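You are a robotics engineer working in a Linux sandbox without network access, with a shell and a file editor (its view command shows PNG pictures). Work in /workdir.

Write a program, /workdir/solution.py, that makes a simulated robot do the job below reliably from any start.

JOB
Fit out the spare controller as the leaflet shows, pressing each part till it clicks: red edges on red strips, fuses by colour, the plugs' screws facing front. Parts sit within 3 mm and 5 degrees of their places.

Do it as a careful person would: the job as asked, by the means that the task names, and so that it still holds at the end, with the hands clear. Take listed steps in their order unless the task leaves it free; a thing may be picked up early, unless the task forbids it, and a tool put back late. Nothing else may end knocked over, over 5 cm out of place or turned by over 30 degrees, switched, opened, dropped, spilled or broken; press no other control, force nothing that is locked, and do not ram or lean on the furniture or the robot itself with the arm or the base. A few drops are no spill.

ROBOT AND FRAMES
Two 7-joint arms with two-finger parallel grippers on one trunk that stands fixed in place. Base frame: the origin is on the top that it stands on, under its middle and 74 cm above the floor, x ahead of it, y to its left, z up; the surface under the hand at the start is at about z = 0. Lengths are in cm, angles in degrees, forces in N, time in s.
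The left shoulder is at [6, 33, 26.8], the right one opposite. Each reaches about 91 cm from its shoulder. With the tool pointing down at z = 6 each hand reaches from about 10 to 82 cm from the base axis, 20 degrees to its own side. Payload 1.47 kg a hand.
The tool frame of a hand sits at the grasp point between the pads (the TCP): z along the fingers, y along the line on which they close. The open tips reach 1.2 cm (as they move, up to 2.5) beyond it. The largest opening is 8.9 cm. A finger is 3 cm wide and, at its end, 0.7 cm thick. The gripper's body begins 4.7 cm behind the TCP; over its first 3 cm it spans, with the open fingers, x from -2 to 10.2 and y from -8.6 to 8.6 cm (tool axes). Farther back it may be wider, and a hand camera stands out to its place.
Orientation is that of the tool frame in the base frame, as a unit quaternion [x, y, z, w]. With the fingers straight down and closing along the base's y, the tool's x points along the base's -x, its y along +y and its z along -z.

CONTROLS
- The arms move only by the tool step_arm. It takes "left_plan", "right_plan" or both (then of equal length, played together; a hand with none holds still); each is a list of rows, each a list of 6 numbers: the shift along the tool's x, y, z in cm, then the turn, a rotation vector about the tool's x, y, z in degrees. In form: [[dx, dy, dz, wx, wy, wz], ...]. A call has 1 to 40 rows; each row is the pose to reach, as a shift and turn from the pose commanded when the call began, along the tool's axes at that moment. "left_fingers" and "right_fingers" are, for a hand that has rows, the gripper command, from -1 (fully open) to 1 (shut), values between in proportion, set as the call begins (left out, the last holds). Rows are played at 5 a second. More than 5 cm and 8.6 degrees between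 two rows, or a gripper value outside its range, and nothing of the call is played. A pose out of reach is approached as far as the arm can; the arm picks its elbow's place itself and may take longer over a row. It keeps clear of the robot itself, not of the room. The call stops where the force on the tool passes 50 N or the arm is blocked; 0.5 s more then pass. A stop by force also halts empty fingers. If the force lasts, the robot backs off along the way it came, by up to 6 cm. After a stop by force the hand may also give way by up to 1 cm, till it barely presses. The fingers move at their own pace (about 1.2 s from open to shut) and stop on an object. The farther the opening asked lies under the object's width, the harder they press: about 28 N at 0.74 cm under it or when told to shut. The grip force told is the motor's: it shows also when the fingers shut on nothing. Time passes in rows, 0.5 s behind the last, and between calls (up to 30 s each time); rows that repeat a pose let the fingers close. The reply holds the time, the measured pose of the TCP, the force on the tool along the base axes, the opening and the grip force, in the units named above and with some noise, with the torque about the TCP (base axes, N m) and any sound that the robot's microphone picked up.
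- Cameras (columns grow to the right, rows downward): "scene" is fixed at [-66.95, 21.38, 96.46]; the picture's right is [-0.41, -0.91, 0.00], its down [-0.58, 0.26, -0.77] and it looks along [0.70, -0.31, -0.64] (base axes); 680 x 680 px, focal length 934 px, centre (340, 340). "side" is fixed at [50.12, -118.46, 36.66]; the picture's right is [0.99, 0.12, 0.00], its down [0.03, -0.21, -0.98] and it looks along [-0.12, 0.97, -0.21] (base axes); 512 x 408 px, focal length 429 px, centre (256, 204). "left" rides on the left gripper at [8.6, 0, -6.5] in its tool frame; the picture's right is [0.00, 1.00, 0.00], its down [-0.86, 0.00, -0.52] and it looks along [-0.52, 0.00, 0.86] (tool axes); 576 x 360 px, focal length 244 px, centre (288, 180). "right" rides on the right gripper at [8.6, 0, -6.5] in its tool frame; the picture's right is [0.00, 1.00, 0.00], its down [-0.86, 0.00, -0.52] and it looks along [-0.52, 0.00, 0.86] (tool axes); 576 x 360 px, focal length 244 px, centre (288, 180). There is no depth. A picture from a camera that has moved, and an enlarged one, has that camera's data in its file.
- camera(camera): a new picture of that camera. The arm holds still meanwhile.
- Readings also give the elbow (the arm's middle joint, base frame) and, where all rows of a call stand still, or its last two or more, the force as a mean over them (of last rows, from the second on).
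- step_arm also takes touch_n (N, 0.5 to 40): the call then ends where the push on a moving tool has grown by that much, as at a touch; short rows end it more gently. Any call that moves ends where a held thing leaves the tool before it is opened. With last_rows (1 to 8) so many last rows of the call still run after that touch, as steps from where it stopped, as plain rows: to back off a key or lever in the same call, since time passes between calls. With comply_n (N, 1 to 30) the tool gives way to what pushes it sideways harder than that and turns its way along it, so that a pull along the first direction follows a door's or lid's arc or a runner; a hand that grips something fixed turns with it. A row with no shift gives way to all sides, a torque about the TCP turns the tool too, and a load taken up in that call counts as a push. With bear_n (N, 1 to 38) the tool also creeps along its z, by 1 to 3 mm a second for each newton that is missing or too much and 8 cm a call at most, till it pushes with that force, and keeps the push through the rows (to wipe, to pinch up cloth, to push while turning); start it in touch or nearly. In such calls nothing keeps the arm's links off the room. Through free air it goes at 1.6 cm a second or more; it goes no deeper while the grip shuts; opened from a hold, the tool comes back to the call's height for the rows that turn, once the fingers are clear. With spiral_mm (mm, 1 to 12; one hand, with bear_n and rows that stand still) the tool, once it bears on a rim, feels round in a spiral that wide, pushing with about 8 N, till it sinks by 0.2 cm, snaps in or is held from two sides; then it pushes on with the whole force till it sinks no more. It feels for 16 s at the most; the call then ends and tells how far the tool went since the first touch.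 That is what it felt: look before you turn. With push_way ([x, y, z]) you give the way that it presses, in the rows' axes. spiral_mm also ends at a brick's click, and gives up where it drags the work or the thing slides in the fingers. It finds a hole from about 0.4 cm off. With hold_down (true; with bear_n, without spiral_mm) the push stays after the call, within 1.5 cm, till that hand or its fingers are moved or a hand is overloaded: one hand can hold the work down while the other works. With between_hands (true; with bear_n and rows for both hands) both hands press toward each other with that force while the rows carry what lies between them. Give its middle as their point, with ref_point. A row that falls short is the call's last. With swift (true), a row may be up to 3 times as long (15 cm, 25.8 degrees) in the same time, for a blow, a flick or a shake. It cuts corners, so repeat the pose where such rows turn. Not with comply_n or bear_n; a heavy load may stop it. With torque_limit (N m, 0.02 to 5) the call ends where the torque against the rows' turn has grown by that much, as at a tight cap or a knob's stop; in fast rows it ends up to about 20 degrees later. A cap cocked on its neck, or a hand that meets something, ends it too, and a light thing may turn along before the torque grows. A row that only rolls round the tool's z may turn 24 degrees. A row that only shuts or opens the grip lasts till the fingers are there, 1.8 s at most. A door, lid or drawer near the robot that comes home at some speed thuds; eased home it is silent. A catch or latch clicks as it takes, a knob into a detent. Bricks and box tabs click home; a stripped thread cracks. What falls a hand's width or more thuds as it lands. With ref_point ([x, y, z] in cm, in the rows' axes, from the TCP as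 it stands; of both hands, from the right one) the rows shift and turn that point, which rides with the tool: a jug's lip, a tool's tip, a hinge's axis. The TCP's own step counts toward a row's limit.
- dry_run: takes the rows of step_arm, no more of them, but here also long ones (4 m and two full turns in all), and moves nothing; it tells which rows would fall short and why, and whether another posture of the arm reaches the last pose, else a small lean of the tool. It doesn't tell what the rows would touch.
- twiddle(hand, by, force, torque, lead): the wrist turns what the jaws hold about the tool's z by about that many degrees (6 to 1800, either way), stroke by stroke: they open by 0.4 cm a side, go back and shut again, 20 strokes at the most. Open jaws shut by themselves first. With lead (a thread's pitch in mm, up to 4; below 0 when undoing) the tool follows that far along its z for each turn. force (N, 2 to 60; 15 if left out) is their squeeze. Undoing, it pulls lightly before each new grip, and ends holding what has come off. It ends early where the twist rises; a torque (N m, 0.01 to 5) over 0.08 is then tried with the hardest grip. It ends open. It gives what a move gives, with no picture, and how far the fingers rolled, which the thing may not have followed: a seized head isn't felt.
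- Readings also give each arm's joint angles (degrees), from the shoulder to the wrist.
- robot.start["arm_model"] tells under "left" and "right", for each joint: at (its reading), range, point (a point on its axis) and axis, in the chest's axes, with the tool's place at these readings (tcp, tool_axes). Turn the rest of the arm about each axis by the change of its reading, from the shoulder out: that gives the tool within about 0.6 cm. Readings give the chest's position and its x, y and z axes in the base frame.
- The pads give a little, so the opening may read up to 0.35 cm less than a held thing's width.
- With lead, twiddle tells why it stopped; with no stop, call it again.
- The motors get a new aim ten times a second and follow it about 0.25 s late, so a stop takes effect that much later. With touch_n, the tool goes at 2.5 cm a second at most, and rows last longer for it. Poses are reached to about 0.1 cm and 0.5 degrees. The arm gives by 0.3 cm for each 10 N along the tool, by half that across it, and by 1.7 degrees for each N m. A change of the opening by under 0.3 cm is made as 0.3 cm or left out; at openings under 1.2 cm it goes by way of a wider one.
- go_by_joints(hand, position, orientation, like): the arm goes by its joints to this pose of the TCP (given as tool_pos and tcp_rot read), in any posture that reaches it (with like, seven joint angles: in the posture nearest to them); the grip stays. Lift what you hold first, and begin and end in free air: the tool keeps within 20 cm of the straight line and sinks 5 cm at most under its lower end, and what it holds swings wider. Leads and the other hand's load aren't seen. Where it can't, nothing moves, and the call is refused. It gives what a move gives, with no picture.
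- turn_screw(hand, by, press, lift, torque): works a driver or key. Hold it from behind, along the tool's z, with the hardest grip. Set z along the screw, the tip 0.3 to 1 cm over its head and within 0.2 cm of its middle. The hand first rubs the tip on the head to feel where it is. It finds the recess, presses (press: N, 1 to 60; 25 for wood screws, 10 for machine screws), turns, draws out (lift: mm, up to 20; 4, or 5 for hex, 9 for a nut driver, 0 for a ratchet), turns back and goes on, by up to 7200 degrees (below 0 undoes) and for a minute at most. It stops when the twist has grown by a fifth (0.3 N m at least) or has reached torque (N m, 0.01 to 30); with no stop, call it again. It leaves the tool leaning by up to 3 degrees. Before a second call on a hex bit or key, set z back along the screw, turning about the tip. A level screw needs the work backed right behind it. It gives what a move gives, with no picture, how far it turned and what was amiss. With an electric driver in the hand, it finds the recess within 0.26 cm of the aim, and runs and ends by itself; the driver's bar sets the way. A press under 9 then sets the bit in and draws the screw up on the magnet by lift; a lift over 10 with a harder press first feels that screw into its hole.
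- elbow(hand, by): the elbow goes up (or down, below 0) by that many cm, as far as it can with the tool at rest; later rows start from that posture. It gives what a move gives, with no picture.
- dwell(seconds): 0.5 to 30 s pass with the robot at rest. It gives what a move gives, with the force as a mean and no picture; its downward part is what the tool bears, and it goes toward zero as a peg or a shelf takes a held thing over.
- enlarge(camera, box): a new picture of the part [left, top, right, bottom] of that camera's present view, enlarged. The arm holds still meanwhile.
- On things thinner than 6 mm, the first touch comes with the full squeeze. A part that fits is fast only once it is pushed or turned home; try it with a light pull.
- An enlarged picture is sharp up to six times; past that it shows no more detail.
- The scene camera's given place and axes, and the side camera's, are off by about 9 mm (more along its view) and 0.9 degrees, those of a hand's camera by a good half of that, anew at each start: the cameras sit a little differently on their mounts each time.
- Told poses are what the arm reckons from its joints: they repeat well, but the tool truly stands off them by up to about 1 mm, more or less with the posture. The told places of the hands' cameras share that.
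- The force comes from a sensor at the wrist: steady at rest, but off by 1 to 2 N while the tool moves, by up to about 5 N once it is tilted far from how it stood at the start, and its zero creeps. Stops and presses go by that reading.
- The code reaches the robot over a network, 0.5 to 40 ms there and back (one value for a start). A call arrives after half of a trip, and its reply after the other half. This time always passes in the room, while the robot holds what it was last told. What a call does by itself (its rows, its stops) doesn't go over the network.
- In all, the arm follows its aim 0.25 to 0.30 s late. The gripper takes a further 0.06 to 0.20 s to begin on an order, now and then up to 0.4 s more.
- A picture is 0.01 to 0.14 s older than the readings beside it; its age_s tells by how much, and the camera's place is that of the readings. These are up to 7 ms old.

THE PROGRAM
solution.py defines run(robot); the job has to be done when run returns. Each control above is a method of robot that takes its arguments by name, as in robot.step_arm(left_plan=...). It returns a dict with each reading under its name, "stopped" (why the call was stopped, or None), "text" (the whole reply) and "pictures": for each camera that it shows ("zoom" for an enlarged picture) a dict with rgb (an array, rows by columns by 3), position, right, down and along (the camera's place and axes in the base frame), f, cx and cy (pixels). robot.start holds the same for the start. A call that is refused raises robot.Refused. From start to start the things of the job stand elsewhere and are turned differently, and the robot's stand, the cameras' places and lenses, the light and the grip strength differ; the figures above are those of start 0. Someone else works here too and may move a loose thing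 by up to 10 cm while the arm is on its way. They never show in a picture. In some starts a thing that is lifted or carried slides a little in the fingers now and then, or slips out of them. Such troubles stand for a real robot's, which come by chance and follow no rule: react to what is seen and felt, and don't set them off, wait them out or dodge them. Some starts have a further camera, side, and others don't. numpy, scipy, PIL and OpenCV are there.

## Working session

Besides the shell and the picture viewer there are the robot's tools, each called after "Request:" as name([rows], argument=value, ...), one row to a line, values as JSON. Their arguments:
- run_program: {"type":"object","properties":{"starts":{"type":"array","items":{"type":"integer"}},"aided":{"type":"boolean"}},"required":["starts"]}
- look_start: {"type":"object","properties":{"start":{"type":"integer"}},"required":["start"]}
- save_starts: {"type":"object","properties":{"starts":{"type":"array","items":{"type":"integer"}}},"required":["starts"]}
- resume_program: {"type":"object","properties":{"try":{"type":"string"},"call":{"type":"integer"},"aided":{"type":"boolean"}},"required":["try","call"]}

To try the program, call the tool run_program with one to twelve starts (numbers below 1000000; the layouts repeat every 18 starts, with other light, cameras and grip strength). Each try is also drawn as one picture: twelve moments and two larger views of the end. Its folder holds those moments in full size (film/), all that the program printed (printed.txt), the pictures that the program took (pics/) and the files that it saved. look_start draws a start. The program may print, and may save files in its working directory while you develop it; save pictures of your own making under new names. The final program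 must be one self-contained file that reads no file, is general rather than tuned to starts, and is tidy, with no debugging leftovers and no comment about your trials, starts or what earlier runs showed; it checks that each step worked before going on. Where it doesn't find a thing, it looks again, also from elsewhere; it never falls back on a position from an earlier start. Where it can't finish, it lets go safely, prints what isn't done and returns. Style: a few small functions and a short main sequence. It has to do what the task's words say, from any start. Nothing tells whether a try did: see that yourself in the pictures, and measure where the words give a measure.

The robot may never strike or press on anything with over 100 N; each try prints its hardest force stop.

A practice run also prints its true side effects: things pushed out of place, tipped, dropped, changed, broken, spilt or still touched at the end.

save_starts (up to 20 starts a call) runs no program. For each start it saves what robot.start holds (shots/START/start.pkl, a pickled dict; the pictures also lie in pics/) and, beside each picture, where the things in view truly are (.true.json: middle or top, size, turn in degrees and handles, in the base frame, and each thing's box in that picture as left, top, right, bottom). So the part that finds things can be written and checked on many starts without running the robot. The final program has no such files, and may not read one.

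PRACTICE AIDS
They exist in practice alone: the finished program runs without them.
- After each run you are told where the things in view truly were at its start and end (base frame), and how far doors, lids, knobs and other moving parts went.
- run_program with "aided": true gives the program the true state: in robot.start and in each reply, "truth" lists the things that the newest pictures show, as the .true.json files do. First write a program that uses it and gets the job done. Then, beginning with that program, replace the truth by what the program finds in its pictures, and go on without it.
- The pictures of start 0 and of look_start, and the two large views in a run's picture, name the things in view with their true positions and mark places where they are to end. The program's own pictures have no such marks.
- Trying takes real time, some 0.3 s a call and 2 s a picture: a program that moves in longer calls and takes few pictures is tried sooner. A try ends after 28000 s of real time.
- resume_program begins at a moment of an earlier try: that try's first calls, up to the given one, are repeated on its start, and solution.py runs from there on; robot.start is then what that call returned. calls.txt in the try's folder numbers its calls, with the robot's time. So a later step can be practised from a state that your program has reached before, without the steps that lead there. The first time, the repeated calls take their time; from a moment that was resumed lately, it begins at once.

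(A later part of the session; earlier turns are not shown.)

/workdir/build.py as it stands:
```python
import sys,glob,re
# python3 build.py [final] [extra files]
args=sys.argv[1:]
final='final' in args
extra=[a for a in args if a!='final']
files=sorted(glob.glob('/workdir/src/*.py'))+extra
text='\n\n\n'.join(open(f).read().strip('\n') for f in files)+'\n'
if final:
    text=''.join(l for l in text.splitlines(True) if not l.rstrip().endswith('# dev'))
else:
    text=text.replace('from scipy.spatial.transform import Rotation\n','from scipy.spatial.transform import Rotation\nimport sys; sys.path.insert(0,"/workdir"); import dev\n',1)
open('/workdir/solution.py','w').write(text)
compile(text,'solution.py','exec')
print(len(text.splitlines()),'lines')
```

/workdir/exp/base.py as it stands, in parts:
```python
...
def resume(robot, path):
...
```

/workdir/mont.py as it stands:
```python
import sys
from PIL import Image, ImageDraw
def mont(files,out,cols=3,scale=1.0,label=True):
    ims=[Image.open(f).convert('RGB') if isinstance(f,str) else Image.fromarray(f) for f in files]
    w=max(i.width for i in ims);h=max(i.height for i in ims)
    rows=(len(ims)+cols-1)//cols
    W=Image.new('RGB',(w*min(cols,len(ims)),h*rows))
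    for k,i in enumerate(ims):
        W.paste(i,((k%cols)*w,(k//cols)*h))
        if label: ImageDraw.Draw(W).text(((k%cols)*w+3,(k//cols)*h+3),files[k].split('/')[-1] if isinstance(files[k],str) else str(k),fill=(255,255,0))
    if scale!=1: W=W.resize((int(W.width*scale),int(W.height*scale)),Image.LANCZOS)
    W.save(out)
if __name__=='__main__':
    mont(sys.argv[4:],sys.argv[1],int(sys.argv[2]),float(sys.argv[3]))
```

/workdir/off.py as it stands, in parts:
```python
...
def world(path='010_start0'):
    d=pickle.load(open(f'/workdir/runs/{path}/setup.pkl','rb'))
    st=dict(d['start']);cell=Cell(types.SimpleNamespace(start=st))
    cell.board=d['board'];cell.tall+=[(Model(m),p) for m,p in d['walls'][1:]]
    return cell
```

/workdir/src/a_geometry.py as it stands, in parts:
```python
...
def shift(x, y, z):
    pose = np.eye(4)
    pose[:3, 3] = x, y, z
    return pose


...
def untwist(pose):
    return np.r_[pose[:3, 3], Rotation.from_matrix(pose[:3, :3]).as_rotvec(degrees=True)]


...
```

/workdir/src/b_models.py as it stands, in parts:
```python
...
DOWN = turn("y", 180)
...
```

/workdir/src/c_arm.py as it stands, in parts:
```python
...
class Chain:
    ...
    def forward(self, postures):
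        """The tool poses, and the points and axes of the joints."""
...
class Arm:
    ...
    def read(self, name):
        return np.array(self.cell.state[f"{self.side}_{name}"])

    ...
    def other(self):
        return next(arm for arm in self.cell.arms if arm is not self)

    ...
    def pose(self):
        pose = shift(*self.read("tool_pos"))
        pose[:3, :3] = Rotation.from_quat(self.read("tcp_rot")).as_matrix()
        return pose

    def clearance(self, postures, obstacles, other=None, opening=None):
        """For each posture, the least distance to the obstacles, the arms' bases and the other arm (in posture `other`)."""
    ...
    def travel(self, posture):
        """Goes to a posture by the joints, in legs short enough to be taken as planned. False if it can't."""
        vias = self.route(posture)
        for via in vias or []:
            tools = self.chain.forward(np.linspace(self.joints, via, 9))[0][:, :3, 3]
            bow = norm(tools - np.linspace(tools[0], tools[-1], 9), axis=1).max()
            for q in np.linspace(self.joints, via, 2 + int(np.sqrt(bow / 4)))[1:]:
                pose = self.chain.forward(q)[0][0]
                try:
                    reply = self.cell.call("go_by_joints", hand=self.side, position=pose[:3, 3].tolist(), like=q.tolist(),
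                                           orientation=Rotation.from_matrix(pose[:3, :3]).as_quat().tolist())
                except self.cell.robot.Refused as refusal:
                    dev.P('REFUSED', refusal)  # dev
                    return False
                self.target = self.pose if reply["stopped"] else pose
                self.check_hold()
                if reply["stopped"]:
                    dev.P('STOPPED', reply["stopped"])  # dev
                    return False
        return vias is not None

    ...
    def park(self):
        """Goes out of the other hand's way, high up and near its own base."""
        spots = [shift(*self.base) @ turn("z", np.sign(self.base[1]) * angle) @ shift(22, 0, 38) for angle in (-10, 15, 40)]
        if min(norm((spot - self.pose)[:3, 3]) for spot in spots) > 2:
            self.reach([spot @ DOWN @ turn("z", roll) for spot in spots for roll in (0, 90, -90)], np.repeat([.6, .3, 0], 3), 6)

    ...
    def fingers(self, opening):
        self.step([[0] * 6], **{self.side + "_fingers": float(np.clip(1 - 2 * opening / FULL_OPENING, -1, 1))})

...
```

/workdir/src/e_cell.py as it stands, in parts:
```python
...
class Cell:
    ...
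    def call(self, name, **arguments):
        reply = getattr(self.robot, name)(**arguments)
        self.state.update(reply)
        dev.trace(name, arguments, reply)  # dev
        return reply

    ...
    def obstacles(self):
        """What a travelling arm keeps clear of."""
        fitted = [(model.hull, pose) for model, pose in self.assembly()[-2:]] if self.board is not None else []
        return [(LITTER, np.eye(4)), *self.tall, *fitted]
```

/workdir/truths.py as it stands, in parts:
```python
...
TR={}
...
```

```bash
cd /workdir && cat src/g_handling.py exp/base.py exp/tools.py exp/e4.py
```

```text
# ---------------------------------------------------------------- picking, passing and fitting

LIFT = 7            # how far above a grip the hand arrives and leaves


def tilt(tool):
    return np.degrees(np.arccos(np.clip(-tool[2, 2], -1, 1)))


def track(holder, views, at_controller=False):
    """Measures where the held part sits in the fingers: as the first picture shows it, or against the controller."""
    cell, model, pose = holder.cell, holder.part.model, holder.pose @ holder.held
    pivot = holder.pose.copy()
    pivot[:3, 3] = carry(pose, model.middle)
    hands = [(finger_model(arm.opening), arm.pose) for arm in cell.arms]

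    def about(values):
        return pivot @ twist(values) @ inv(pivot)

    def sights(values):
        slide, *errors = values.reshape(-1, 6)
        listed = []
        for view, error in zip(views, errors):
            eye = inv(view.pose) @ about(error)
            part, fingers = (model, eye @ about(slide) @ pose), [(m, eye @ about(slide * [0, 1, 0, 0, 0, 0]) @ p) for m, p in hands]
            board, *fitted = [(m, eye @ p) for m, p in cell.assembly()]
            listed.append((view, *part, fingers + [board, *fitted] * at_controller))
            listed += [(view, *board, [part, *fingers, *fitted])] * at_controller
        return listed

    looseness = [[.12] * 3 + [.15] * 3 if at_controller or k else [.01] * 6 for k in range(len(views))]
    values, shares = fit(sights, np.r_[[.3, .15, .15, 1.5, 4, 1.5], np.ravel(looseness)], (30, 18, 10, 5, 3, 3))
    dev.P('track', values.reshape(-1, 6).round(2).tolist(), shares)  # dev
    dev.overlay(sights(values), outline, 'track')  # dev
    if shares[0] < .3:
        raise Trouble(f"the {holder.part.name} isn't where it should be in the fingers")
    holder.held = inv(holder.pose) @ about(values[:6]) @ pose


def fitting_ways(arm, part, held):
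    """The ways for a hand to stand over the part's seat, as (cost, the tool's pose once the part is in, posture)."""
    goals = [arm.cell.board @ seat @ inv(held) for seat in part.seats]
    ways = arm.options([shift(0, 0, 5.2) @ goal for goal in goals], margin=.8, other=False, opening=3)
    return [(cost, goals[k], q) for cost, k, q in ways[:6] if arm.can_advance(q, goals[k])]


def hands_gap(giver, giver_width, taker, taker_width):
    """The room between the fingers of two hands in these poses; 0 if the grippers' bodies come close."""
    one, two = [(PALM, finger_model(round(width + 1.2, 1), .6)) for width in (giver_width, taker_width)]
    gaps = [[a.distance(carry(inv(giver) @ taker, b.skin(1.5 if b is PALM else .4))).min() for a in one] for b in two]
    return gaps[1][1] * (min(gaps[0] + gaps[1][:1]) > .8)


def taking_grips(giver, part, held, width):
    """The grips by which the other hand can take a part over and fit it, as (cost, grip)."""
    grips = [grip for grip in part.top if hands_gap(inv(held), width, grip.tool @ shift(0, 0, -.25), grip.width) > .35]
    ways = [(grip, fitting_ways(giver.other, part, inv(grip.tool))) for grip in grips]
    return sorted(((grip.cost + way[0][0], grip) for grip, way in ways if way), key=lambda pair: pair[0])


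def finger_room(cell, tool, width, spare, clutter):
    """Whether the fingers, `spare` wider than the part, have room on the bench."""
    points = carry(tool, np.vstack([finger_model(round(width + spare, 2), spare / 2 - .2).skin(.35), PALM.skin(1.5)]))
    low = points[points[:, 2] < 7]
    near = min(model.distance(carry(inv(pose), low)).min() for model, pose in cell.assembly())
    return low[:, 2].min() > -.12 and near > .12 and not clutter(low)


def picking_ways(arm, part, pose, clutter):
    """The ways to pick a part up so that it can be fitted, as (cost, grip, spare opening, posture), the best first."""
    ways = []
    for grip in part.top + part.low:
        tool = pose @ grip.tool
        spare = next((s for s in (1.4, .7) if tilt(tool) < 33 and finger_room(arm.cell, tool, grip.width, s, clutter)), None)
        if spare is None:
            continue
        postures = [(cost, q) for cost, _, q in arm.options([shift(0, 0, LIFT) @ tool], margin=.8, other=False, opening=grip.width + spare)
                    if arm.can_advance(q, tool)]
        onward = postures and (fitting_ways(arm, part, inv(grip.tool)) if grip in part.top else taking_grips(arm, part, inv(grip.tool), grip.width))
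        if onward:
            ways.append((grip.cost + postures[0][0] + onward[0][0] + (1.4 - spare) * 2, grip, spare, postures[0][1]))
    return sorted(ways, key=lambda way: way[0])


def grasp(arm, part, pose, grip):
    """From above the grip, goes down, shuts the fingers on the part and lifts it."""
    tool = pose @ grip.tool
    lowest = carry(tool, finger_model(grip.width).corners)[:, 2].min()
    arm.move(tool @ shift(0, 0, -3))
    if lowest < .12:
        arm.move(tool @ shift(0, 0, .35), pace=.3, touch_n=2)
        dev.P('table at', carry(arm.pose, finger_model(arm.opening).corners)[:, 2].min())  # dev
        arm.move(shift(0, 0, .07) @ arm.target)
    else:
        arm.move(tool, pace=.5, touch_n=4)
    if norm((tool - arm.pose)[:3, 3]) > .35:
        raise Trouble(f"the fingers met something beside the {part.name}")
    arm.fingers(0)
    dev.P('grasp', arm.opening, grip.width, arm.read('finger_force'), arm.read('wrist_force'))  # dev
    if abs(arm.opening - grip.width + .1) > .3:
        raise Trouble(f"the fingers missed the {part.name}")
    arm.part, arm.held = part, inv(arm.pose) @ tool @ inv(grip.tool)
    arm.move(shift(0, 0, LIFT) @ arm.target, pace=1.2)


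def meetings(giver, grip):
    """Postures in which the hands can pass the held part, as (cost, giver's posture, taker's posture), the best first."""
    cell, taker, rng = giver.cell, giver.other, np.random.default_rng(0)
    poses = np.tile(np.eye(4), (6000, 1, 1))
    poses[:, :3, :3] = Rotation.from_quat(rng.normal(size=(6000, 4))).as_matrix()
    poses[:, :3, 3] = rng.uniform((18, -22, 10), (42, 22, 16), (6000, 3))
    costs = np.maximum(0, 16 - norm(poses[:, :2, 3] - cell.board[:2, 3], axis=1)) / 8 + poses[:, 2, 3] / 10
    tools = poses @ inv(giver.held), poses @ grip.tool @ shift(0, 0, -3.5)
    for arm, tool in zip((giver, taker), tools):
        easy = tool[:, :3, 3] - arm.base - [0, 0, 45]
        costs += 3 * (1 - (tool[:, :3, 2] * easy).sum(1) / norm(easy, axis=1))
    found = []
    for chosen in np.argsort(costs)[:160].reshape(4, -1):
        for cost, k, q in giver.options(tools[0][chosen], costs[chosen], 2, other=False):
            if len(found) < 4 and all(chosen[k] != way[3] for way in found):
                found += [(cost + extra, q, p, chosen[k]) for extra, _, p in taker.options([tools[1][chosen[k]]], other=q, opening=grip.width + 1.2)[:1]
                          if taker.can_advance(p, poses[chosen[k]] @ grip.tool)]
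        if found:
            break
    return sorted(found, key=lambda way: way[0])


def hand_over(giver):
    """Passes the held part to the other hand, which takes it by its top."""
    taker, part, width = giver.other, giver.part, giver.opening
    for _, grip in taking_grips(giver, part, giver.held, width):
        taker.fingers(grip.width + 1.2)
        if any(giver.travel(q) and taker.travel(p) for _, q, p, _ in meetings(giver, grip)):
            break
    else:
        raise Trouble(f"the hands find no way to pass the {part.name}")
    middle = carry(giver.pose @ giver.held, part.model.middle)
    track(giver, [arm.picture(middle, 2.5 + norm(part.model.size)) for arm in (taker, giver)])
    shallower = [grip.tool @ shift(0, 0, -back) for back in (0, .1, .2, .3, .4)]
    tool = next((tool for tool in shallower if hands_gap(inv(giver.held), width, tool, grip.width) > .18), None)
    if tool is None:
        raise Trouble(f"too little of the {part.name} stands out of the fingers")
    pose = giver.pose @ giver.held
    taker.move(pose @ tool @ shift(0, 0, -1.6))
    taker.move(pose @ tool, pace=.4, touch_n=3)
    if norm((pose @ tool - taker.pose)[:3, 3]) > .25:
        raise Trouble("the hands met")
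    held = inv(taker.pose) @ pose
    taker.fingers(0)
    dev.P('take', taker.opening, grip.width, taker.read('wrist_force'), giver.read('wrist_force'), untwist(inv(grip.tool) @ tool))  # dev
    if abs(taker.opening - grip.width + .1) > .3:
        raise Trouble(f"the other hand missed the {part.name}")
    taker.part, taker.held, giver.part = part, held, None
    giver.fingers(width + 1.2)
    giver.move(giver.target @ shift(0, 0, -6), pace=1.5)
    giver.park()
def truth(cell, name):
    return [t for t in cell.known if t['name'] == name]


def leaflet_from_truth(cell):
    t = truth(cell, 'controller leaflet')[0]
    foot = shift(*t['centre'][:2], 0) @ turn('z', t['yaw'])
    steps = sum((box('white', 0, (-9.65 + k * 2.4 + 12) / 2, 43, 12 + 9.65 - k * 2.4, 0, (k + 1) * 3.4) for k in range(8)), [])
    return [(Model(steps), foot), (Model(box('white', 0, 64, 400, 100, 0, 200)), shift(*t['centre'][:2], 0) @ turn('z', heading(cell.board[:3, 0])))]


def setup(robot):
    import pickle
    cell = Cell(robot)
    cell.known = robot.start['truth']
    if isinstance(cell.known, dict):
        cell.known = cell.known['things']
    for arm in cell.arms:
        arm.move(shift(0, 0, max(0, 40 - arm.pose[2, 3])) @ arm.pose, pace=4)
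    cell.walls.append((Model(box("white", 135, 0, 200, 300, 0, 27)), np.eye(4)))
    L, R = cell.arms
    R.aim((28, -30, 0), 50, (90, 80, 70))
    cell.board = spot_controller(R.picture())
    L.aim((26, 14, 0), 50, (90, 80, 70))
    L.picture()
    cell.walls[1:] = leaflet_from_truth(cell)
    calibrate(cell)
    pickle.dump(dict(board=cell.board, walls=[(np.c_[m.colour, m.low, m.high], p) for m, p in cell.walls], known=cell.known, start={k: v for k, v in robot.start.items() if k != 'pictures'},
                     arms=[(a.mount, a.balance) for a in cell.arms]), open('setup.pkl', 'wb'))
    return cell


def resume(robot, path):
    import pickle
    d = pickle.load(open(f'/workdir/runs/{path}/setup.pkl', 'rb'))
    st = dict(d['start']); st.update(robot.start)
    st['pictures'] = {k: dict(rgb=np.zeros((360, 576, 3)), f=243.5, cx=288, cy=180) for k in ('left', 'right')}
    robot.start = st
    cell = Cell(robot)
    cell.board, cell.known = d['board'], d['known']
    cell.tall += [(Model(m), p) for m, p in d["walls"][1:]]
    for a, (m, b) in zip(cell.arms, d['arms']):
        a.mount, a.balance = m, b
    return cell


def run(robot):
    try:
        experiment(robot)
    finally:
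        dev.save()
def inspect(arm, part, spot):
    model = part.model
    arm.other.park()
    arm.fingers(8.9)
    arm.aim(spot, 20, (80, 70))
    v1 = dev.keep(arm.picture(spot, 2.2 * norm(model.size)), 'part')
    fits = [settle([v1], model, g, [.3, .3, .1, 2, 2, 8]) for g in guesses(v1, model, part.rests, spot)]
    for p, sh in fits:
        dev.P('guess', untwist(p), sh, resemblance(v1, model, p))
    return max(fits, key=lambda f: f[1] * resemblance(v1, model, f[0])[0])[0]


def say(arm, tag):
    s = arm.cell.state
    z = untwist(inv(arm.cell.board @ arm.part.seats[0]) @ arm.pose @ arm.held) if arm.part else ''
    dev.P(tag, 't=%.1f' % s['time'], 'part', z, 'F', arm.read('wrist_force'), 'open', arm.opening)


def fetch(arm, part, spot):
    pose = inspect(arm, part, np.array(spot))
    t = dev.time.time()
    ways = picking_ways(arm, part, pose, lambda p: False)
    dev.P('ways', [(round(c, 2), untwist(g.tool).round(1).tolist(), s) for c, g, s, q in ways], dev.time.time() - t)
    _, grip, spare, q = ways[0]
    arm.fingers(grip.width + spare)
    assert arm.travel(q)
    grasp(arm, part, pose, grip)
    if grip not in part.top:
        hand_over(arm)
        arm = arm.other
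    return arm


def align(arm, observer=True):
    part, cell = arm.part, arm.cell
    _, goal, q = fitting_ways(arm, part, arm.held)[0]
    seat = goal @ arm.held
    assert arm.travel(q)
    hover = shift(0, 0, part.depth + .45) @ seat
    arm.move(hover @ inv(arm.held))
    spot = carry(hover, part.model.middle * [1, 1, 0])
    width = 3 + norm(part.model.size)
    eyes = [arm]
    if observer:
        side = heading(arm.pose[:3, 0])
        dev.P(arm.other.aim(spot, 28, (35, 42), side + np.array([0, 30, -30, 50, -50]), rolls=(0, 90, 180, 270)))
        eyes.append(arm.other)
    for k in range(2):
        views = [dev.keep(a.picture(spot, width), 'align', held=arm.held, part=part.name, holder=arm.side, board=cell.board) for a in eyes]
        h = arm.held
        track(arm, views[:1], True)
        arm.held = h
        track(arm, views, True)
        arm.move(hover @ inv(arm.held))
    return seat, hover
def experiment(robot):
    cell = resume(robot, '010_start0')
    L, R = cell.arms
    part = cell.parts[0]
    arm = fetch(R, part, (27.2, -33.1, .7))
    seat, hover = align(arm)
    for dx, dy in ((.25, 0), (.15, 0), (.1, 0), (.06, 0), (0, .25), (0, .15), (0, .1), (0, 0)):
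        arm.move(hover @ shift(dx, dy, 0) @ inv(arm.held))
        arm.move(seat @ shift(dx, dy, 0) @ inv(arm.held), pace=.12, touch_n=3)
        say(arm, 'touch %s %s' % (dx, dy))
        arm.step([[0] * 6] * 5, bear_n=4)
        say(arm, '   bear')
        arm.move(hover @ shift(dx, dy, 0) @ inv(arm.held))
    arm.move(seat @ inv(arm.held), pace=.12, touch_n=3)
    for f in (10, 20, 30, 38):
        r = arm.step([[0] * 6] * 6, bear_n=f)
        say(arm, 'bear %d' % f)
        if 'snap' in r['text']:
            dev.P({k: v for k, v in r.items() if not k.startswith(('left', 'right', 'text'))})
            break
    arm.part = None
    arm.fingers(2.4)
    arm.move(shift(0, 0, 5) @ arm.target)
```

```bash
cd /workdir && sed -i 's/cell\.walls/cell.tall/g' exp/base.py && python3 build.py exp/base.py exp/tools.py exp/e4.py && ls runs runs/010_start0 | head -60; cat truths.py; python3 -c "
from truths import TR
for t in TR[0]: print(t)
" | cut -c1-260
```

```text
1100 lines
runs:
002_start2
003_start2
004_start2
005_start2
006_start1
007_start1
008_start0
009_start0
010_start0
011_start0
012_start0
013_start0
014_start0
015_start0

runs/010_start0:
calls.txt
dbg.txt
film
film.png
pics
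printed.txt
setup.pkl
solution.py
views.pkl
import json,glob,numpy as np
TR={}
for s in range(18):
    th={}
    for f in glob.glob(f'/workdir/shots/{s}/pics/*.true.json'):
        for t in json.load(open(f))['things']: th[(t['name'],tuple(t['centre']))]=t
    TR[s]=list(th.values())
{'name': 'stepper driver', 'centre': [27.2, -33.1, 0.7], 'size': [1.6, 2.0, 2.3], 'yaw': 84.0, 'tilt': 105, 'foot_top_z': [-0.3, 1.8]}
{'name': 'stepper driver', 'centre': [43.8, -23.6, 0.7], 'size': [1.6, 2.0, 2.3], 'yaw': 151.0, 'tilt': 105, 'foot_top_z': [-0.3, 1.8], 'box': [82, 41, 111, 70]}
{'name': 'stepper driver', 'centre': [22.8, -1.5, 0.7], 'size': [1.6, 2.0, 2.3], 'yaw': 107.0, 'tilt': 105, 'foot_top_z': [-0.3, 1.8]}
{'name': 'stepper driver', 'centre': [20.5, -27.1, 0.7], 'size': [1.6, 2.0, 2.3], 'yaw': -97.0, 'tilt': 105, 'foot_top_z': [-0.3, 1.8]}
{'name': 'stepper driver', 'centre': [20.3, 20.1, 0.7], 'size': [1.6, 2.0, 2.3], 'yaw': 130.0, 'tilt': 105, 'foot_top_z': [-0.3, 1.8]}
{'name': 'processor board', 'centre': [37.1, -7.0, 0.7], 'size': [5.1, 2.9, 1.3], 'yaw': 48.0, 'tilt': 0, 'foot_top_z': [0.0, 1.3], 'box': [243, 0, 259, 10]}
{'name': 'relay', 'centre': [10.3, 2.7, 0.9], 'size': [2.3, 1.8, 3.2], 'yaw': 160.0, 'tilt': 90, 'foot_top_z': [0.0, 1.8]}
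{'name': 'red fuse', 'centre': [53.1, -37.1, 1.4], 'size': [0.5, 1.9, 1.9], 'yaw': -74.0, 'tilt': 0, 'foot_top_z': [0.5, 2.4], 'box': [6, 129, 29, 146]}
{'name': 'yellow fuse', 'centre': [52.0, -33.2, 1.4], 'size': [0.5, 1.9, 1.9], 'yaw': -74.0, 'tilt': 0, 'foot_top_z': [0.5, 2.4], 'box': [32, 121, 54, 138]}
{'name': 'small terminal plug', 'centre': [44.6, -29.8, 0.7], 'size': [1.5, 1.3, 2.1], 'yaw': 1.0, 'tilt': 90, 'foot_top_z': [0.0, 1.3], 'box': [30, 55, 61, 71]}
{'name': 'medium terminal plug', 'centre': [43.1, -13.9, 1.1], 'size': [2.0, 1.3, 2.1], 'yaw': -44.0, 'tilt': 0, 'foot_top_z': [0.0, 2.1], 'box': [169, 34, 194, 59]}
{'name': 'large terminal plug', 'centre': [47.9, -26.6, 1.1], 'size': [3.0, 1.3, 2.1], 'yaw': -54.0, 'tilt': 0, 'foot_top_z': [0.0, 2.1], 'box': [67, 80, 100, 108]}
{'name': 'fan bridge', 'centre': [72.6, -30.2, 2.2], 'size': [16.6, 4.8, 4.3], 'yaw': -107.0, 'tilt': 0, 'foot_top_z': [0.0, 4.3], 'box': [59, 222, 138, 268]}
{'name': 'fan', 'centre': [41.0, -37.4, 0.8], 'size': [4.0, 4.0, 1.5], 'yaw': -138.0, 'tilt': 0, 'foot_top_z': [0.0, 1.5]}
{'name': 'controller leaflet', 'centre': [56.4, -1.9, 13.3], 'size': [42.0, 19.3, 26.5], 'yaw': -54.0, 'tilt': 0, 'foot_top_z': [0.0, 26.5], 'box': [139, 0, 576, 360]}
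{'name': 'fuse holder', 'centre': [52.5, -35.1, 0.6], 'size': [8.0, 3.2, 1.1], 'yaw': -74.0, 'tilt': 0, 'foot_top_z': [0.0, 1.1], 'box': [0, 110, 74, 150]}
```

Request:
resume_program(try="010_start0", call=36)

```text
start 0: the program crashed; ended at 91 s after 26 calls; force stops 0; side effects: cb driver1 is still touched; picture: runs/016_start0/film.png
truly, at the start (base frame, cm): stepper driver middle [27.2, -33.1, 0.7], turned 84.0 degrees; stepper driver middle [43.8, -23.6, 0.7], turned 151.0 degrees; stepper driver middle [22.8, -1.5, 0.7], turned 107.0 degrees; stepper driver middle [20.5, -27.1, 0.7], turned -97.0 degrees; stepper driver middle [20.3, 20.1, 0.7], turned 130.0 degrees; processor board middle [37.1, -7.0, 0.7], turned 48.0 degrees; relay middle [10.3, 2.7, 0.9], turned 160.0 degrees; red fuse middle [53.1, -37.1, 1.4], turned -74.0 degrees; yellow fuse middle [52.0, -33.2, 1.4], turned -74.0 degrees; small terminal plug middle [44.6, -29.8, 0.7], turned 1.0 degrees; medium terminal plug middle [43.1, -13.9, 1.1], turned -44.0 degrees; large terminal plug middle [47.9, -26.6, 1.1], turned -54.0 degrees; fan bridge middle [72.6, -30.2, 2.2], turned -107.0 degrees; fan middle [41.0, -37.4, 0.8], turned -138.0 degrees; controller leaflet middle [56.4, -1.9, 13.3], turned -54.0 degrees; fuse holder middle [52.5, -35.1, 0.6], turned -74.0 degrees
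truly, at the end (base frame, cm): stepper driver middle [48.2, 0.7, 28.7], turned -110.0 degrees; stepper driver middle [43.8, -23.6, 0.7], turned 151.0 degrees; stepper driver middle [22.8, -1.5, 0.7], turned 107.0 degrees; stepper driver middle [20.5, -27.1, 0.7], turned -97.0 degrees; stepper driver middle [20.3, 20.1, 0.7], turned 130.0 degrees; processor board middle [37.1, -7.0, 0.7], turned 48.0 degrees; relay middle [10.3, 2.7, 0.9], turned 160.0 degrees; red fuse middle [53.1, -37.1, 1.4], turned -74.0 degrees; yellow fuse middle [52.0, -33.2, 1.4], turned -74.0 degrees; small terminal plug middle [44.6, -29.8, 0.7], turned 1.0 degrees; medium terminal plug middle [43.1, -13.9, 1.1], turned -44.0 degrees; large terminal plug middle [47.9, -26.6, 1.1], turned -54.0 degrees; fan bridge middle [72.6, -30.2, 2.2], turned -107.0 degrees; fan middle [41.0, -37.4, 0.8], turned -138.0 degrees; controller leaflet middle [56.4, -1.9, 13.3], turned -54.0 degrees
Traceback (most recent call last):
  File "solution.py", line 1016, in run
    experiment(robot)
    ~~~~~~~~~~^^^^^^^
  File "solution.py", line 1083, in experiment
    seat, hover = align(arm)
                  ~~~~~^^^^^
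  File "solution.py", line 1058, in align
    assert arm.travel(q)
           ~~~~~~~~~~^^^
AssertionError
```

```bash
cd /workdir && cat runs/016_start0/dbg.txt; ls runs/016_start0; tail -30 runs/016_start0/calls.txt | cut -c1-250
```

```text
guess [ 27.036 -34.086   1.01  -84.926 -76.624 -65.298] 0.88099974 (np.float64(2.0762722882032394), np.float64(3.805163720703125))
guess [ 27.038 -34.084   1.024 -75.327  83.626  57.998] 0.67394114 (np.float64(1.1540136839985848), np.float64(3.81956630859375))
guess [  26.988  -34.223    1.254 -105.729    5.52    -5.763] 0.40093184 (np.float64(0.8672698858126998), np.float64(2.79410205078125))
ways [(np.float64(5.24), [2.0, 0.0, -0.3, -127.3, -0.0, 127.3], 1.4), (np.float64(6.43), [2.0, 0.0, -0.3, -0.0, -90.0, -0.0], 1.4), (np.float64(7.6), [1.5, 0.0, -0.9, -109.6, -0.0, 142.8], 1.4), (np.float64(8.37), [1.5, 0.0, -0.9, 0.0, -75.0, 0.0], 1.4)] 0.2801380157470703
grasp 2.05 2.03 28.0 [-0.1  0.2  0.3]
track [[0.03, 0.08, -0.02, -0.8, -0.2, 0.04], [0.0, 0.0, -0.0, 0.0, 0.0, 0.0], [-0.05, -0.01, 0.01, -0.02, -0.02, -0.0]] [0.798 0.659]
   [o001]
take 1.31 1.3 [-0.4 -0.6  0.2] [0.5 0.  0.5] [0. 0. 0. 0. 0. 0.]
REFUSED it found no way there; nothing moved
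calls.txt
dbg.txt
film
film.png
o001_track_0.png
o001_track_1.png
pics
printed.txt
solution.py
views.pkl
32 48.3 s enlarge
33 50.4 s go_by_joints
34 52.1 s go_by_joints
35 54.0 s go_by_joints
36 54.0 s enlarge
37 54.8 s step_arm
38 57.5 s go_by_joints
39 57.5 s enlarge
40 60.0 s step_arm
41 61.3 s go_by_joints
42 62.5 s step_arm
43 64.6 s step_arm
44 66.0 s step_arm
45 68.0 s step_arm
46 69.8 s step_arm
47 71.8 s go_by_joints
48 73.5 s go_by_joints
49 75.5 s go_by_joints
50 77.5 s go_by_joints
51 77.5 s enlarge
52 77.6 s enlarge
53 79.2 s step_arm
54 80.7 s step_arm
55 82.1 s step_arm
56 83.0 s step_arm
57 84.6 s step_arm
58 86.2 s go_by_joints
59 87.7 s go_by_joints
60 89.2 s go_by_joints
61 90.9 s go_by_joints
```

View /workdir/runs/016_start0/film.png

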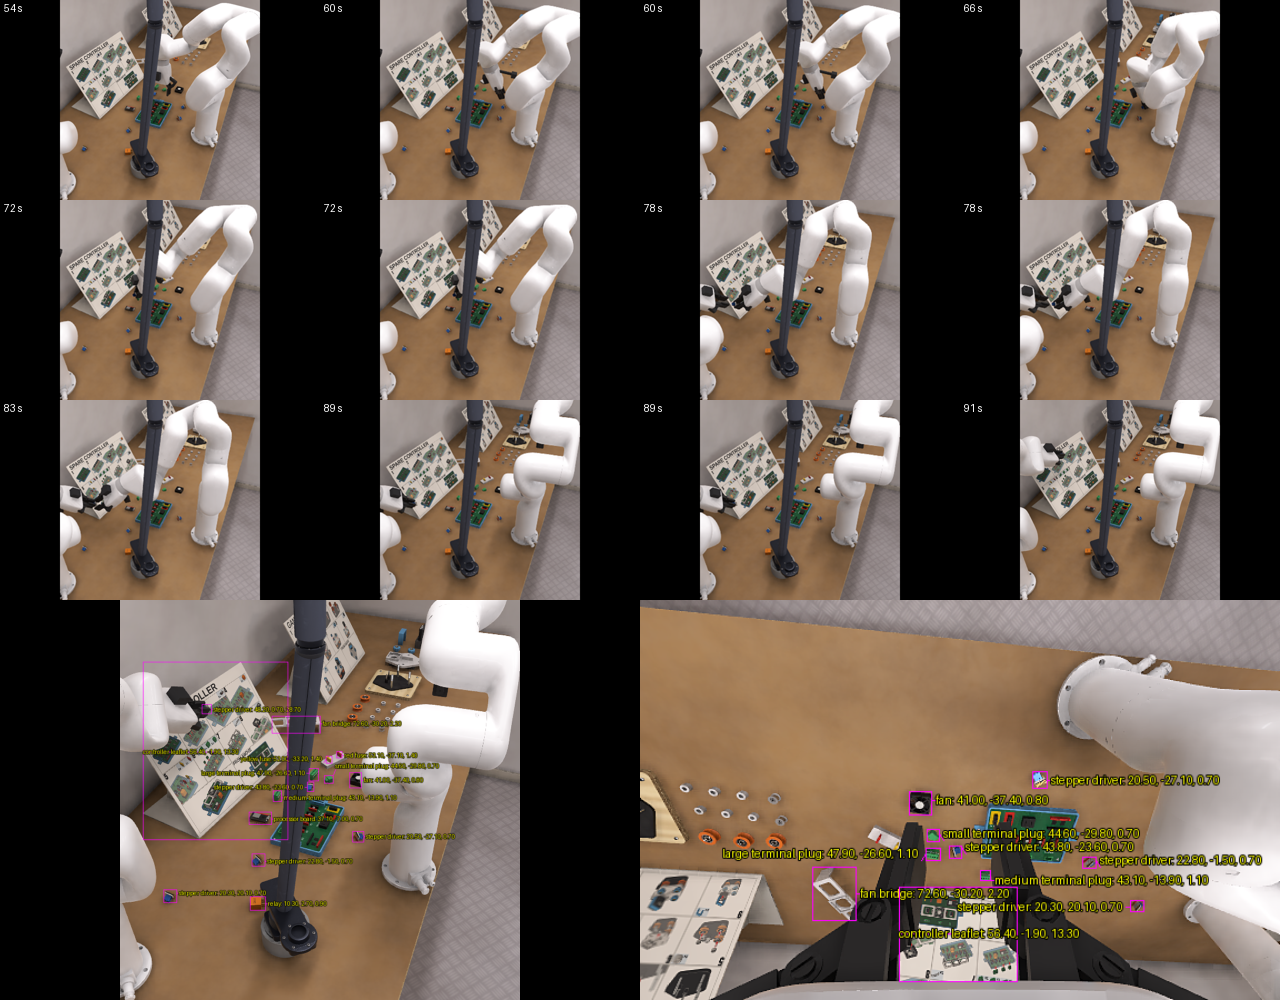

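```bash
cd /workdir && python3 mont.py v/a.png 2 1 runs/016_start0/o001_track_0.png runs/016_start0/o001_track_1.png; cat runs/016_start0/printed.txt | head; ls runs/016_start0/film runs/016_start0/pics
```

```text
Traceback (most recent call last):
  File "solution.py", line 1016, in run
    experiment(robot)
    ~~~~~~~~~~^^^^^^^
  File "solution.py", line 1083, in experiment
    seat, hover = align(arm)
runs/016_start0/film:
00_54s.png
01_60s.png
02_60s.png
03_66s.png
04_72s.png
05_72s.png
06_78s.png
07_78s.png
08_83s.png
09_89s.png
10_89s.png
11_91s.png

runs/016_start0/pics:
046_zoom.json
046_zoom.png
049_zoom.json
049_zoom.png
065_zoom.json
065_zoom.png
066_zoom.json
066_zoom.png
```

View /workdir/v/a.png

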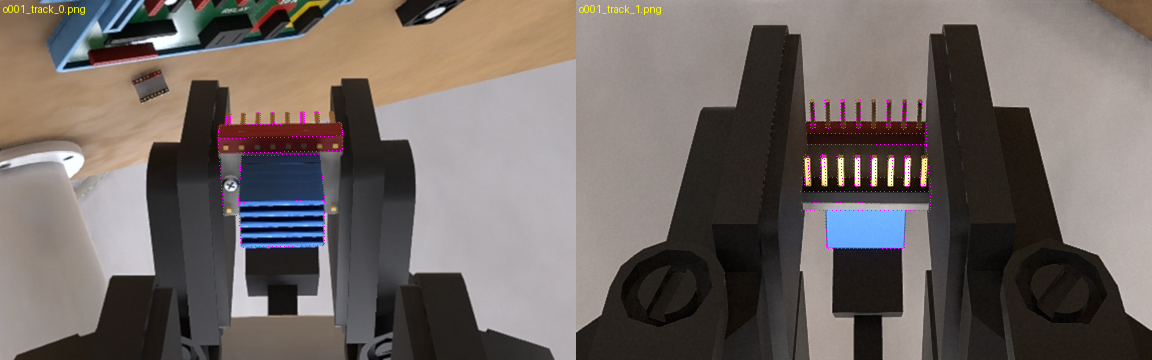

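```bash
cd /workdir && python3 - <<'E'
import re
s=open('src/c_arm.py').read()
s=s.replace("dev.P('REFUSED', refusal)  # dev","dev.P('REFUSED', refusal, self.side, self.joints, q, untwist(self.pose), untwist(pose), 'other', self.other.joints)  # dev")
open('src/c_arm.py','w').write(s)
E
python3 build.py exp/base.py exp/tools.py exp/e4.py
```

```text
1100 lines
```

Request:
resume_program(try="010_start0", call=36)

```text
start 0: the program crashed; ended at 92 s after 26 calls; force stops 0; side effects: cb driver1 is still touched; picture: runs/017_start0/film.png
truly, at the start (base frame, cm): stepper driver middle [27.2, -33.1, 0.7], turned 84.0 degrees; stepper driver middle [43.8, -23.6, 0.7], turned 151.0 degrees; stepper driver middle [22.8, -1.5, 0.7], turned 107.0 degrees; stepper driver middle [20.5, -27.1, 0.7], turned -97.0 degrees; stepper driver middle [20.3, 20.1, 0.7], turned 130.0 degrees; processor board middle [37.1, -7.0, 0.7], turned 48.0 degrees; relay middle [10.3, 2.7, 0.9], turned 160.0 degrees; red fuse middle [53.1, -37.1, 1.4], turned -74.0 degrees; yellow fuse middle [52.0, -33.2, 1.4], turned -74.0 degrees; small terminal plug middle [44.6, -29.8, 0.7], turned 1.0 degrees; medium terminal plug middle [43.1, -13.9, 1.1], turned -44.0 degrees; large terminal plug middle [47.9, -26.6, 1.1], turned -54.0 degrees; fan bridge middle [72.6, -30.2, 2.2], turned -107.0 degrees; fan middle [41.0, -37.4, 0.8], turned -138.0 degrees; controller leaflet middle [56.4, -1.9, 13.3], turned -54.0 degrees; fuse holder middle [52.5, -35.1, 0.6], turned -74.0 degrees
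truly, at the end (base frame, cm): stepper driver middle [48.2, 0.6, 28.9], turned -110.0 degrees; stepper driver middle [43.8, -23.6, 0.7], turned 151.0 degrees; stepper driver middle [22.8, -1.5, 0.7], turned 107.0 degrees; stepper driver middle [20.5, -27.1, 0.7], turned -97.0 degrees; stepper driver middle [20.3, 20.1, 0.7], turned 130.0 degrees; processor board middle [37.1, -7.0, 0.7], turned 48.0 degrees; relay middle [10.3, 2.7, 0.9], turned 160.0 degrees; red fuse middle [53.1, -37.1, 1.4], turned -74.0 degrees; yellow fuse middle [52.0, -33.2, 1.4], turned -74.0 degrees; small terminal plug middle [44.6, -29.8, 0.7], turned 1.0 degrees; medium terminal plug middle [43.1, -13.9, 1.1], turned -44.0 degrees; large terminal plug middle [47.9, -26.6, 1.1], turned -54.0 degrees; fan bridge middle [72.6, -30.2, 2.2], turned -107.0 degrees; fan middle [41.0, -37.4, 0.8], turned -138.0 degrees; controller leaflet middle [56.4, -1.9, 13.3], turned -54.0 degrees
Traceback (most recent call last):
  File "solution.py", line 1016, in run
    experiment(robot)
    ~~~~~~~~~~^^^^^^^
  File "solution.py", line 1083, in experiment
    seat, hover = align(arm)
                  ~~~~~^^^^^
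  File "solution.py", line 1058, in align
    assert arm.travel(q)
           ~~~~~~~~~~^^^
AssertionError
```

```bash
cd /workdir && cat runs/017_start0/dbg.txt | tail -2; python3 - <<'E'
from off import *
c=world()
print(c.arms[0].chain.low,c.arms[0].chain.high)
print(c.start['arm_model'].keys())
for k,v in c.start['arm_model'].items():
    if not isinstance(v,dict): print(k,v)
E
```

```text
take 1.29 1.3 [ 0.4 -1.   0.2] [-0.3  0.4 -0.2] [ 0.   0.  -0.1  0.   0.   0. ]
REFUSED it found no way there; nothing moved left [ 14.3 -19.5  20.6 141.5 108.1  22.1  34.5] [ 35.385  11.895  18.95  108.741 137.609 -20.283  32.297] [ 46.64    2.75   30.26   80.595  84.859 -12.928] [ 47.531  -6.481  23.104  62.583 119.929 -10.851] other [-34.5 -48.5  -3.  130.2  -2.   98.2  93.1]
[-175. -116. -175.   -3. -175.  -95. -175.] [175. 118. 175. 181. 175. 178. 175.]
dict_keys(['left', 'right'])
```

```bash
cd /workdir && cat > exp/e5.py <<'E'
def experiment(robot):
    cell = resume(robot, '010_start0')
    L, R = cell.arms
    R.park(); L.park()
    def go(arm, pose, like=None, tag=''):
        try:
            k = dict(like=list(like)) if like is not None else {}
            r = cell.call("go_by_joints", hand=arm.side, position=pose[:3, 3].tolist(), orientation=Rotation.from_matrix(pose[:3, :3]).as_quat().tolist(), **k)
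            dev.P(tag, 'ok', r['stopped'], untwist(arm.pose), arm.joints, arm.read('wrist_force'))
            return True
        except robot.Refused as e:
            dev.P(tag, 'refused', e)
    q = np.array([35.385, 11.895, 18.95, 108.741, 137.609, -20.283, 32.297])
    p = L.chain.forward(q)[0][0]
    dev.P('clear', L.clearance([q], cell.obstacles(), None, 1.3), L.clearance([q], cell.tall[1:2], False, 1.3))
    go(L, p, q, 'same')
    L.park()
    q2 = q + [-20, 0, 0, 0, 0, 0, 0]
    go(L, L.chain.forward(q2)[0][0], q2, 'turned away -')
    L.park()
    q2 = q + [0, -15, 0, 0, 0, 0, 0]
    go(L, L.chain.forward(q2)[0][0], q2, 'higher')
    L.park()
    for z in (12, 8, 5, 3, 2):
        go(L, shift(35, 25, z) @ DOWN, None, 'table %s' % z)
    L.park()
    for z in (36, 30, 26, 22, 20):
        go(L, shift(56.4, -1.9, z) @ DOWN, None, 'leaflet %s' % z)
E
python3 build.py exp/base.py exp/tools.py exp/e5.py
```

```text
1105 lines
```

Request:
resume_program(try="010_start0", call=36)

```text
start 0: the program ran to its end; ended at 94 s after 25 calls; force stops 1, the hardest at 50 N; side effects: cb leaflet is still touched; picture: runs/018_start0/film.png
truly, at the start (base frame, cm): stepper driver middle [27.2, -33.1, 0.7], turned 84.0 degrees; stepper driver middle [43.8, -23.6, 0.7], turned 151.0 degrees; stepper driver middle [22.8, -1.5, 0.7], turned 107.0 degrees; stepper driver middle [20.5, -27.1, 0.7], turned -97.0 degrees; stepper driver middle [20.3, 20.1, 0.7], turned 130.0 degrees; processor board middle [37.1, -7.0, 0.7], turned 48.0 degrees; relay middle [10.3, 2.7, 0.9], turned 160.0 degrees; red fuse middle [53.1, -37.1, 1.4], turned -74.0 degrees; yellow fuse middle [52.0, -33.2, 1.4], turned -74.0 degrees; small terminal plug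 middle [44.6, -29.8, 0.7], turned 1.0 degrees; medium terminal plug middle [43.1, -13.9, 1.1], turned -44.0 degrees; large terminal plug middle [47.9, -26.6, 1.1], turned -54.0 degrees; fan bridge middle [72.6, -30.2, 2.2], turned -107.0 degrees; fan middle [41.0, -37.4, 0.8], turned -138.0 degrees; controller leaflet middle [56.4, -1.9, 13.3], turned -54.0 degrees; fuse holder middle [52.5, -35.1, 0.6], turned -74.0 degrees
truly, at the end (base frame, cm): stepper driver middle [27.2, -33.1, 0.7], turned 84.0 degrees; stepper driver middle [43.8, -23.6, 0.7], turned 151.0 degrees; stepper driver middle [22.8, -1.5, 0.7], turned 107.0 degrees; stepper driver middle [20.5, -27.1, 0.7], turned -97.0 degrees; stepper driver middle [20.3, 20.1, 0.7], turned 130.0 degrees; processor board middle [37.1, -7.0, 0.7], turned 48.0 degrees; relay middle [10.3, 2.7, 0.9], turned 160.0 degrees; red fuse middle [53.1, -37.1, 1.4], turned -74.0 degrees; yellow fuse middle [52.0, -33.2, 1.4], turned -74.0 degrees; small terminal plug middle [44.6, -29.8, 0.7], turned 1.0 degrees; medium terminal plug middle [43.1, -13.9, 1.1], turned -44.0 degrees; large terminal plug middle [47.9, -26.6, 1.1], turned -54.0 degrees; fan bridge middle [72.6, -30.2, 2.2], turned -107.0 degrees; fan middle [41.0, -37.4, 0.8], turned -138.0 degrees; controller leaflet middle [58.8, -0.1, 13.3], turned -56.0 degrees; fuse holder middle [52.5, -35.1, 0.6], turned -74.0 degrees
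```

```bash
cd /workdir && cat runs/018_start0/dbg.txt
```

```text
clear [8.675] [8.675]
same ok None [ 47.53   -6.51   23.16   62.54  119.954 -10.985] [ 31.9  12.1  23.2 109.1 134.8 -20.8  34.9] [-0.2 -0.4  0.3]
   ~ go_by_joints t=67.7 ['stops so far: 1, the hardest at 50 N', 'stopped (left hand): the force on the tool passed its limit at 50 N (the readings are from after the stop); th']
turned away - ok stopped (left hand): the force on the tool passed its limit at 50 N (the readings are from after the stop); the commanded pose is now the measured one [ 55.93    6.81   44.65  119.445   2.267  42.082] [  3.  -14.7  15.2 120.4  73.9  37.2 -26.5] [-0.4 -0.4  0.1]
   ~ go_by_joints t=69.3 ['stops so far: 1, the hardest at 50 N']
   ~ go_by_joints t=70.8 ['stops so far: 1, the hardest at 50 N']
   ~ go_by_joints t=74.2 ['stops so far: 1, the hardest at 50 N']
higher ok None [ 46.75   -5.87   37.89   55.713 106.424 -12.643] [ 34.   -3.4  20.4 109.3 136.6 -19.9  33.6] [-0.3 -0.4  0.1]
   ~ go_by_joints t=75.9 ['stops so far: 1, the hardest at 50 N']
   ~ go_by_joints t=77.6 ['stops so far: 1, the hardest at 50 N']
   ~ go_by_joints t=79.2 ['stops so far: 1, the hardest at 50 N']
   ~ go_by_joints t=81.3 ['stops so far: 1, the hardest at 50 N']
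table 12 ok None [  34.95    24.97    11.99    -0.18  -179.885   -0.36 ] [  55.8  -30.8  -42.2  158.2  -27.3   49.2 -143.5] [-0.2  0.   0.1]
   ~ go_by_joints t=82.3 ['stops so far: 1, the hardest at 50 N']
table 8 ok None [  35.      24.96     8.07    -0.    -179.885   -0.36 ] [  57.9  -22.9  -46.6  160.7  -27.1   38.8 -144.7] [-0.1 -0.2  0. ]
   ~ go_by_joints t=83.3 ['stops so far: 1, the hardest at 50 N']
table 5 ok None [  34.95    24.98     4.99    -0.    -179.885   -0.36 ] [  61.3  -15.   -50.8  162.2  -24.1   29.8 -147.2] [-0.1 -0.3  0. ]
   ~ go_by_joints t=84.1 ['stops so far: 1, the hardest at 50 N']
table 3 ok None [  34.95    24.97     2.98    -0.    -179.885   -0.18 ] [  65.5   -8.8  -54.2  162.9  -18.4   23.5 -151.4] [-0.3 -0.3 -0.1]
   ~ go_by_joints t=85.0 ['stops so far: 1, the hardest at 50 N']
table 2 ok None [  34.94   25.01    2.03    0.18 -180.     -0.18] [  64.2   -4.9  -51.4  163.3  -11.4   20.2 -156.4] [-0.2 -0.2 -0.2]
   ~ go_by_joints t=86.7 ['stops so far: 1, the hardest at 50 N']
   ~ go_by_joints t=88.2 ['stops so far: 1, the hardest at 50 N']
   ~ go_by_joints t=90.7 ['stops so far: 1, the hardest at 50 N']
leaflet 36 ok None [ 56.37   -1.98   36.02    0.    179.771   0.18 ] [  23.5   36.1   23.4   46.4  -13.9   99.4 -139.5] [-0.1 -0.3  0.1]
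   ~ go_by_joints t=91.8 ['stops so far: 1, the hardest at 50 N']
leaflet 30 ok None [ 56.41   -1.92   29.97   -0.18  179.885   0.36 ] [  15.1   32.4   31.2   64.8  -16.3   86.9 -136.8] [-0.3 -0.3  0.1]
   ~ go_by_joints t=92.7 ['stops so far: 1, the hardest at 50 N']
leaflet 26 ok None [  56.38   -1.92   26.02    0.18 -180.     -0.36] [  15.3   31.2   28.5   72.6  -14.7   79.8 -137.1] [-0.1 -0.1 -0.4]
   ~ go_by_joints t=93.6 ['stops so far: 1, the hardest at 50 N']
leaflet 22 ok None [ 56.37   -1.98   21.95   -0.18  179.885   0.54 ] [  12.4   32.4   31.3   78.5  -17.2   73.9 -135.3] [-0.6 -1.   0.7]
   ~ go_by_joints t=94.4 ['stops so far: 1, the hardest at 50 N']
leaflet 20 ok None [ 56.4    -1.89   20.07   -0.36  179.884   0.54 ] [  12.2   32.9   31.1   80.9  -17.6   71.1 -134.9] [-0.9 -1.4  1.3]
```

```bash
cd /workdir && cat > exp/e5.py <<'E'
def experiment(robot):
    cell = resume(robot, '010_start0')
    L, R = cell.arms
    R.park(); L.park()
    def go(arm, q, tag=''):
        pose = arm.chain.forward(q)[0][0]
        try:
            r = cell.call("go_by_joints", hand=arm.side, position=pose[:3, 3].tolist(), orientation=Rotation.from_matrix(pose[:3, :3]).as_quat().tolist(), like=list(q))
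            dev.P(tag, 'ok', r['stopped'], arm.joints, arm.joints - q)
            return True
        except robot.Refused as e:
            dev.P(tag, 'refused', e, q)
    q1 = np.array([14.3, -19.5, 20.6, 141.5, 108.1, 22.1, 34.5])
    q2 = np.array([35.385, 11.895, 18.95, 108.741, 137.609, -20.283, 32.297])
    L.fingers(1.3)
    dev.P(L.travel(q1), L.joints)
    for k in range(3):
        go(L, q2, 'direct')
        go(L, q1, 'back')
    for t in np.linspace(0, 1, 9):
        go(L, q1 + t * (q2 - q1), 't=%.2f' % t)
    q3 = q2 + [0, 0, 0, 0, 0, -20, 0]
    for a, b in ((q1, q3), (q1 + [0, -10, 0, 0, -40, 40, 0], q3)):
        go(L, a, 'a'); go(L, b, 'b'); go(L, a, 'a')
E
python3 build.py exp/base.py exp/tools.py exp/e5.py
```

```text
1101 lines
```

Request:
resume_program(try="010_start0", call=36)

```text
start 0: the program ran to its end; ended at 93 s after 26 calls; force stops 0; side effects: none; picture: runs/019_start0/film.png
truly, at the start (base frame, cm): stepper driver middle [27.2, -33.1, 0.7], turned 84.0 degrees; stepper driver middle [43.8, -23.6, 0.7], turned 151.0 degrees; stepper driver middle [22.8, -1.5, 0.7], turned 107.0 degrees; stepper driver middle [20.5, -27.1, 0.7], turned -97.0 degrees; stepper driver middle [20.3, 20.1, 0.7], turned 130.0 degrees; processor board middle [37.1, -7.0, 0.7], turned 48.0 degrees; relay middle [10.3, 2.7, 0.9], turned 160.0 degrees; red fuse middle [53.1, -37.1, 1.4], turned -74.0 degrees; yellow fuse middle [52.0, -33.2, 1.4], turned -74.0 degrees; small terminal plug middle [44.6, -29.8, 0.7], turned 1.0 degrees; medium terminal plug middle [43.1, -13.9, 1.1], turned -44.0 degrees; large terminal plug middle [47.9, -26.6, 1.1], turned -54.0 degrees; fan bridge middle [72.6, -30.2, 2.2], turned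 -107.0 degrees; fan middle [41.0, -37.4, 0.8], turned -138.0 degrees; controller leaflet middle [56.4, -1.9, 13.3], turned -54.0 degrees; fuse holder middle [52.5, -35.1, 0.6], turned -74.0 degrees
truly, at the end (base frame, cm): stepper driver middle [27.2, -33.1, 0.7], turned 84.0 degrees; stepper driver middle [43.8, -23.6, 0.7], turned 151.0 degrees; stepper driver middle [22.8, -1.5, 0.7], turned 107.0 degrees; stepper driver middle [20.5, -27.1, 0.7], turned -97.0 degrees; stepper driver middle [20.3, 20.1, 0.7], turned 130.0 degrees; processor board middle [37.1, -7.0, 0.7], turned 48.0 degrees; relay middle [10.3, 2.7, 0.9], turned 160.0 degrees; red fuse middle [53.1, -37.1, 1.4], turned -74.0 degrees; yellow fuse middle [52.0, -33.2, 1.4], turned -74.0 degrees; small terminal plug middle [44.6, -29.8, 0.7], turned 1.0 degrees; medium terminal plug middle [43.1, -13.9, 1.1], turned -44.0 degrees; large terminal plug middle [47.9, -26.6, 1.1], turned -54.0 degrees; fan bridge middle [72.6, -30.2, 2.2], turned -107.0 degrees; fan middle [41.0, -37.4, 0.8], turned -138.0 degrees; controller leaflet middle [56.4, -1.9, 13.3], turned -54.0 degrees
```

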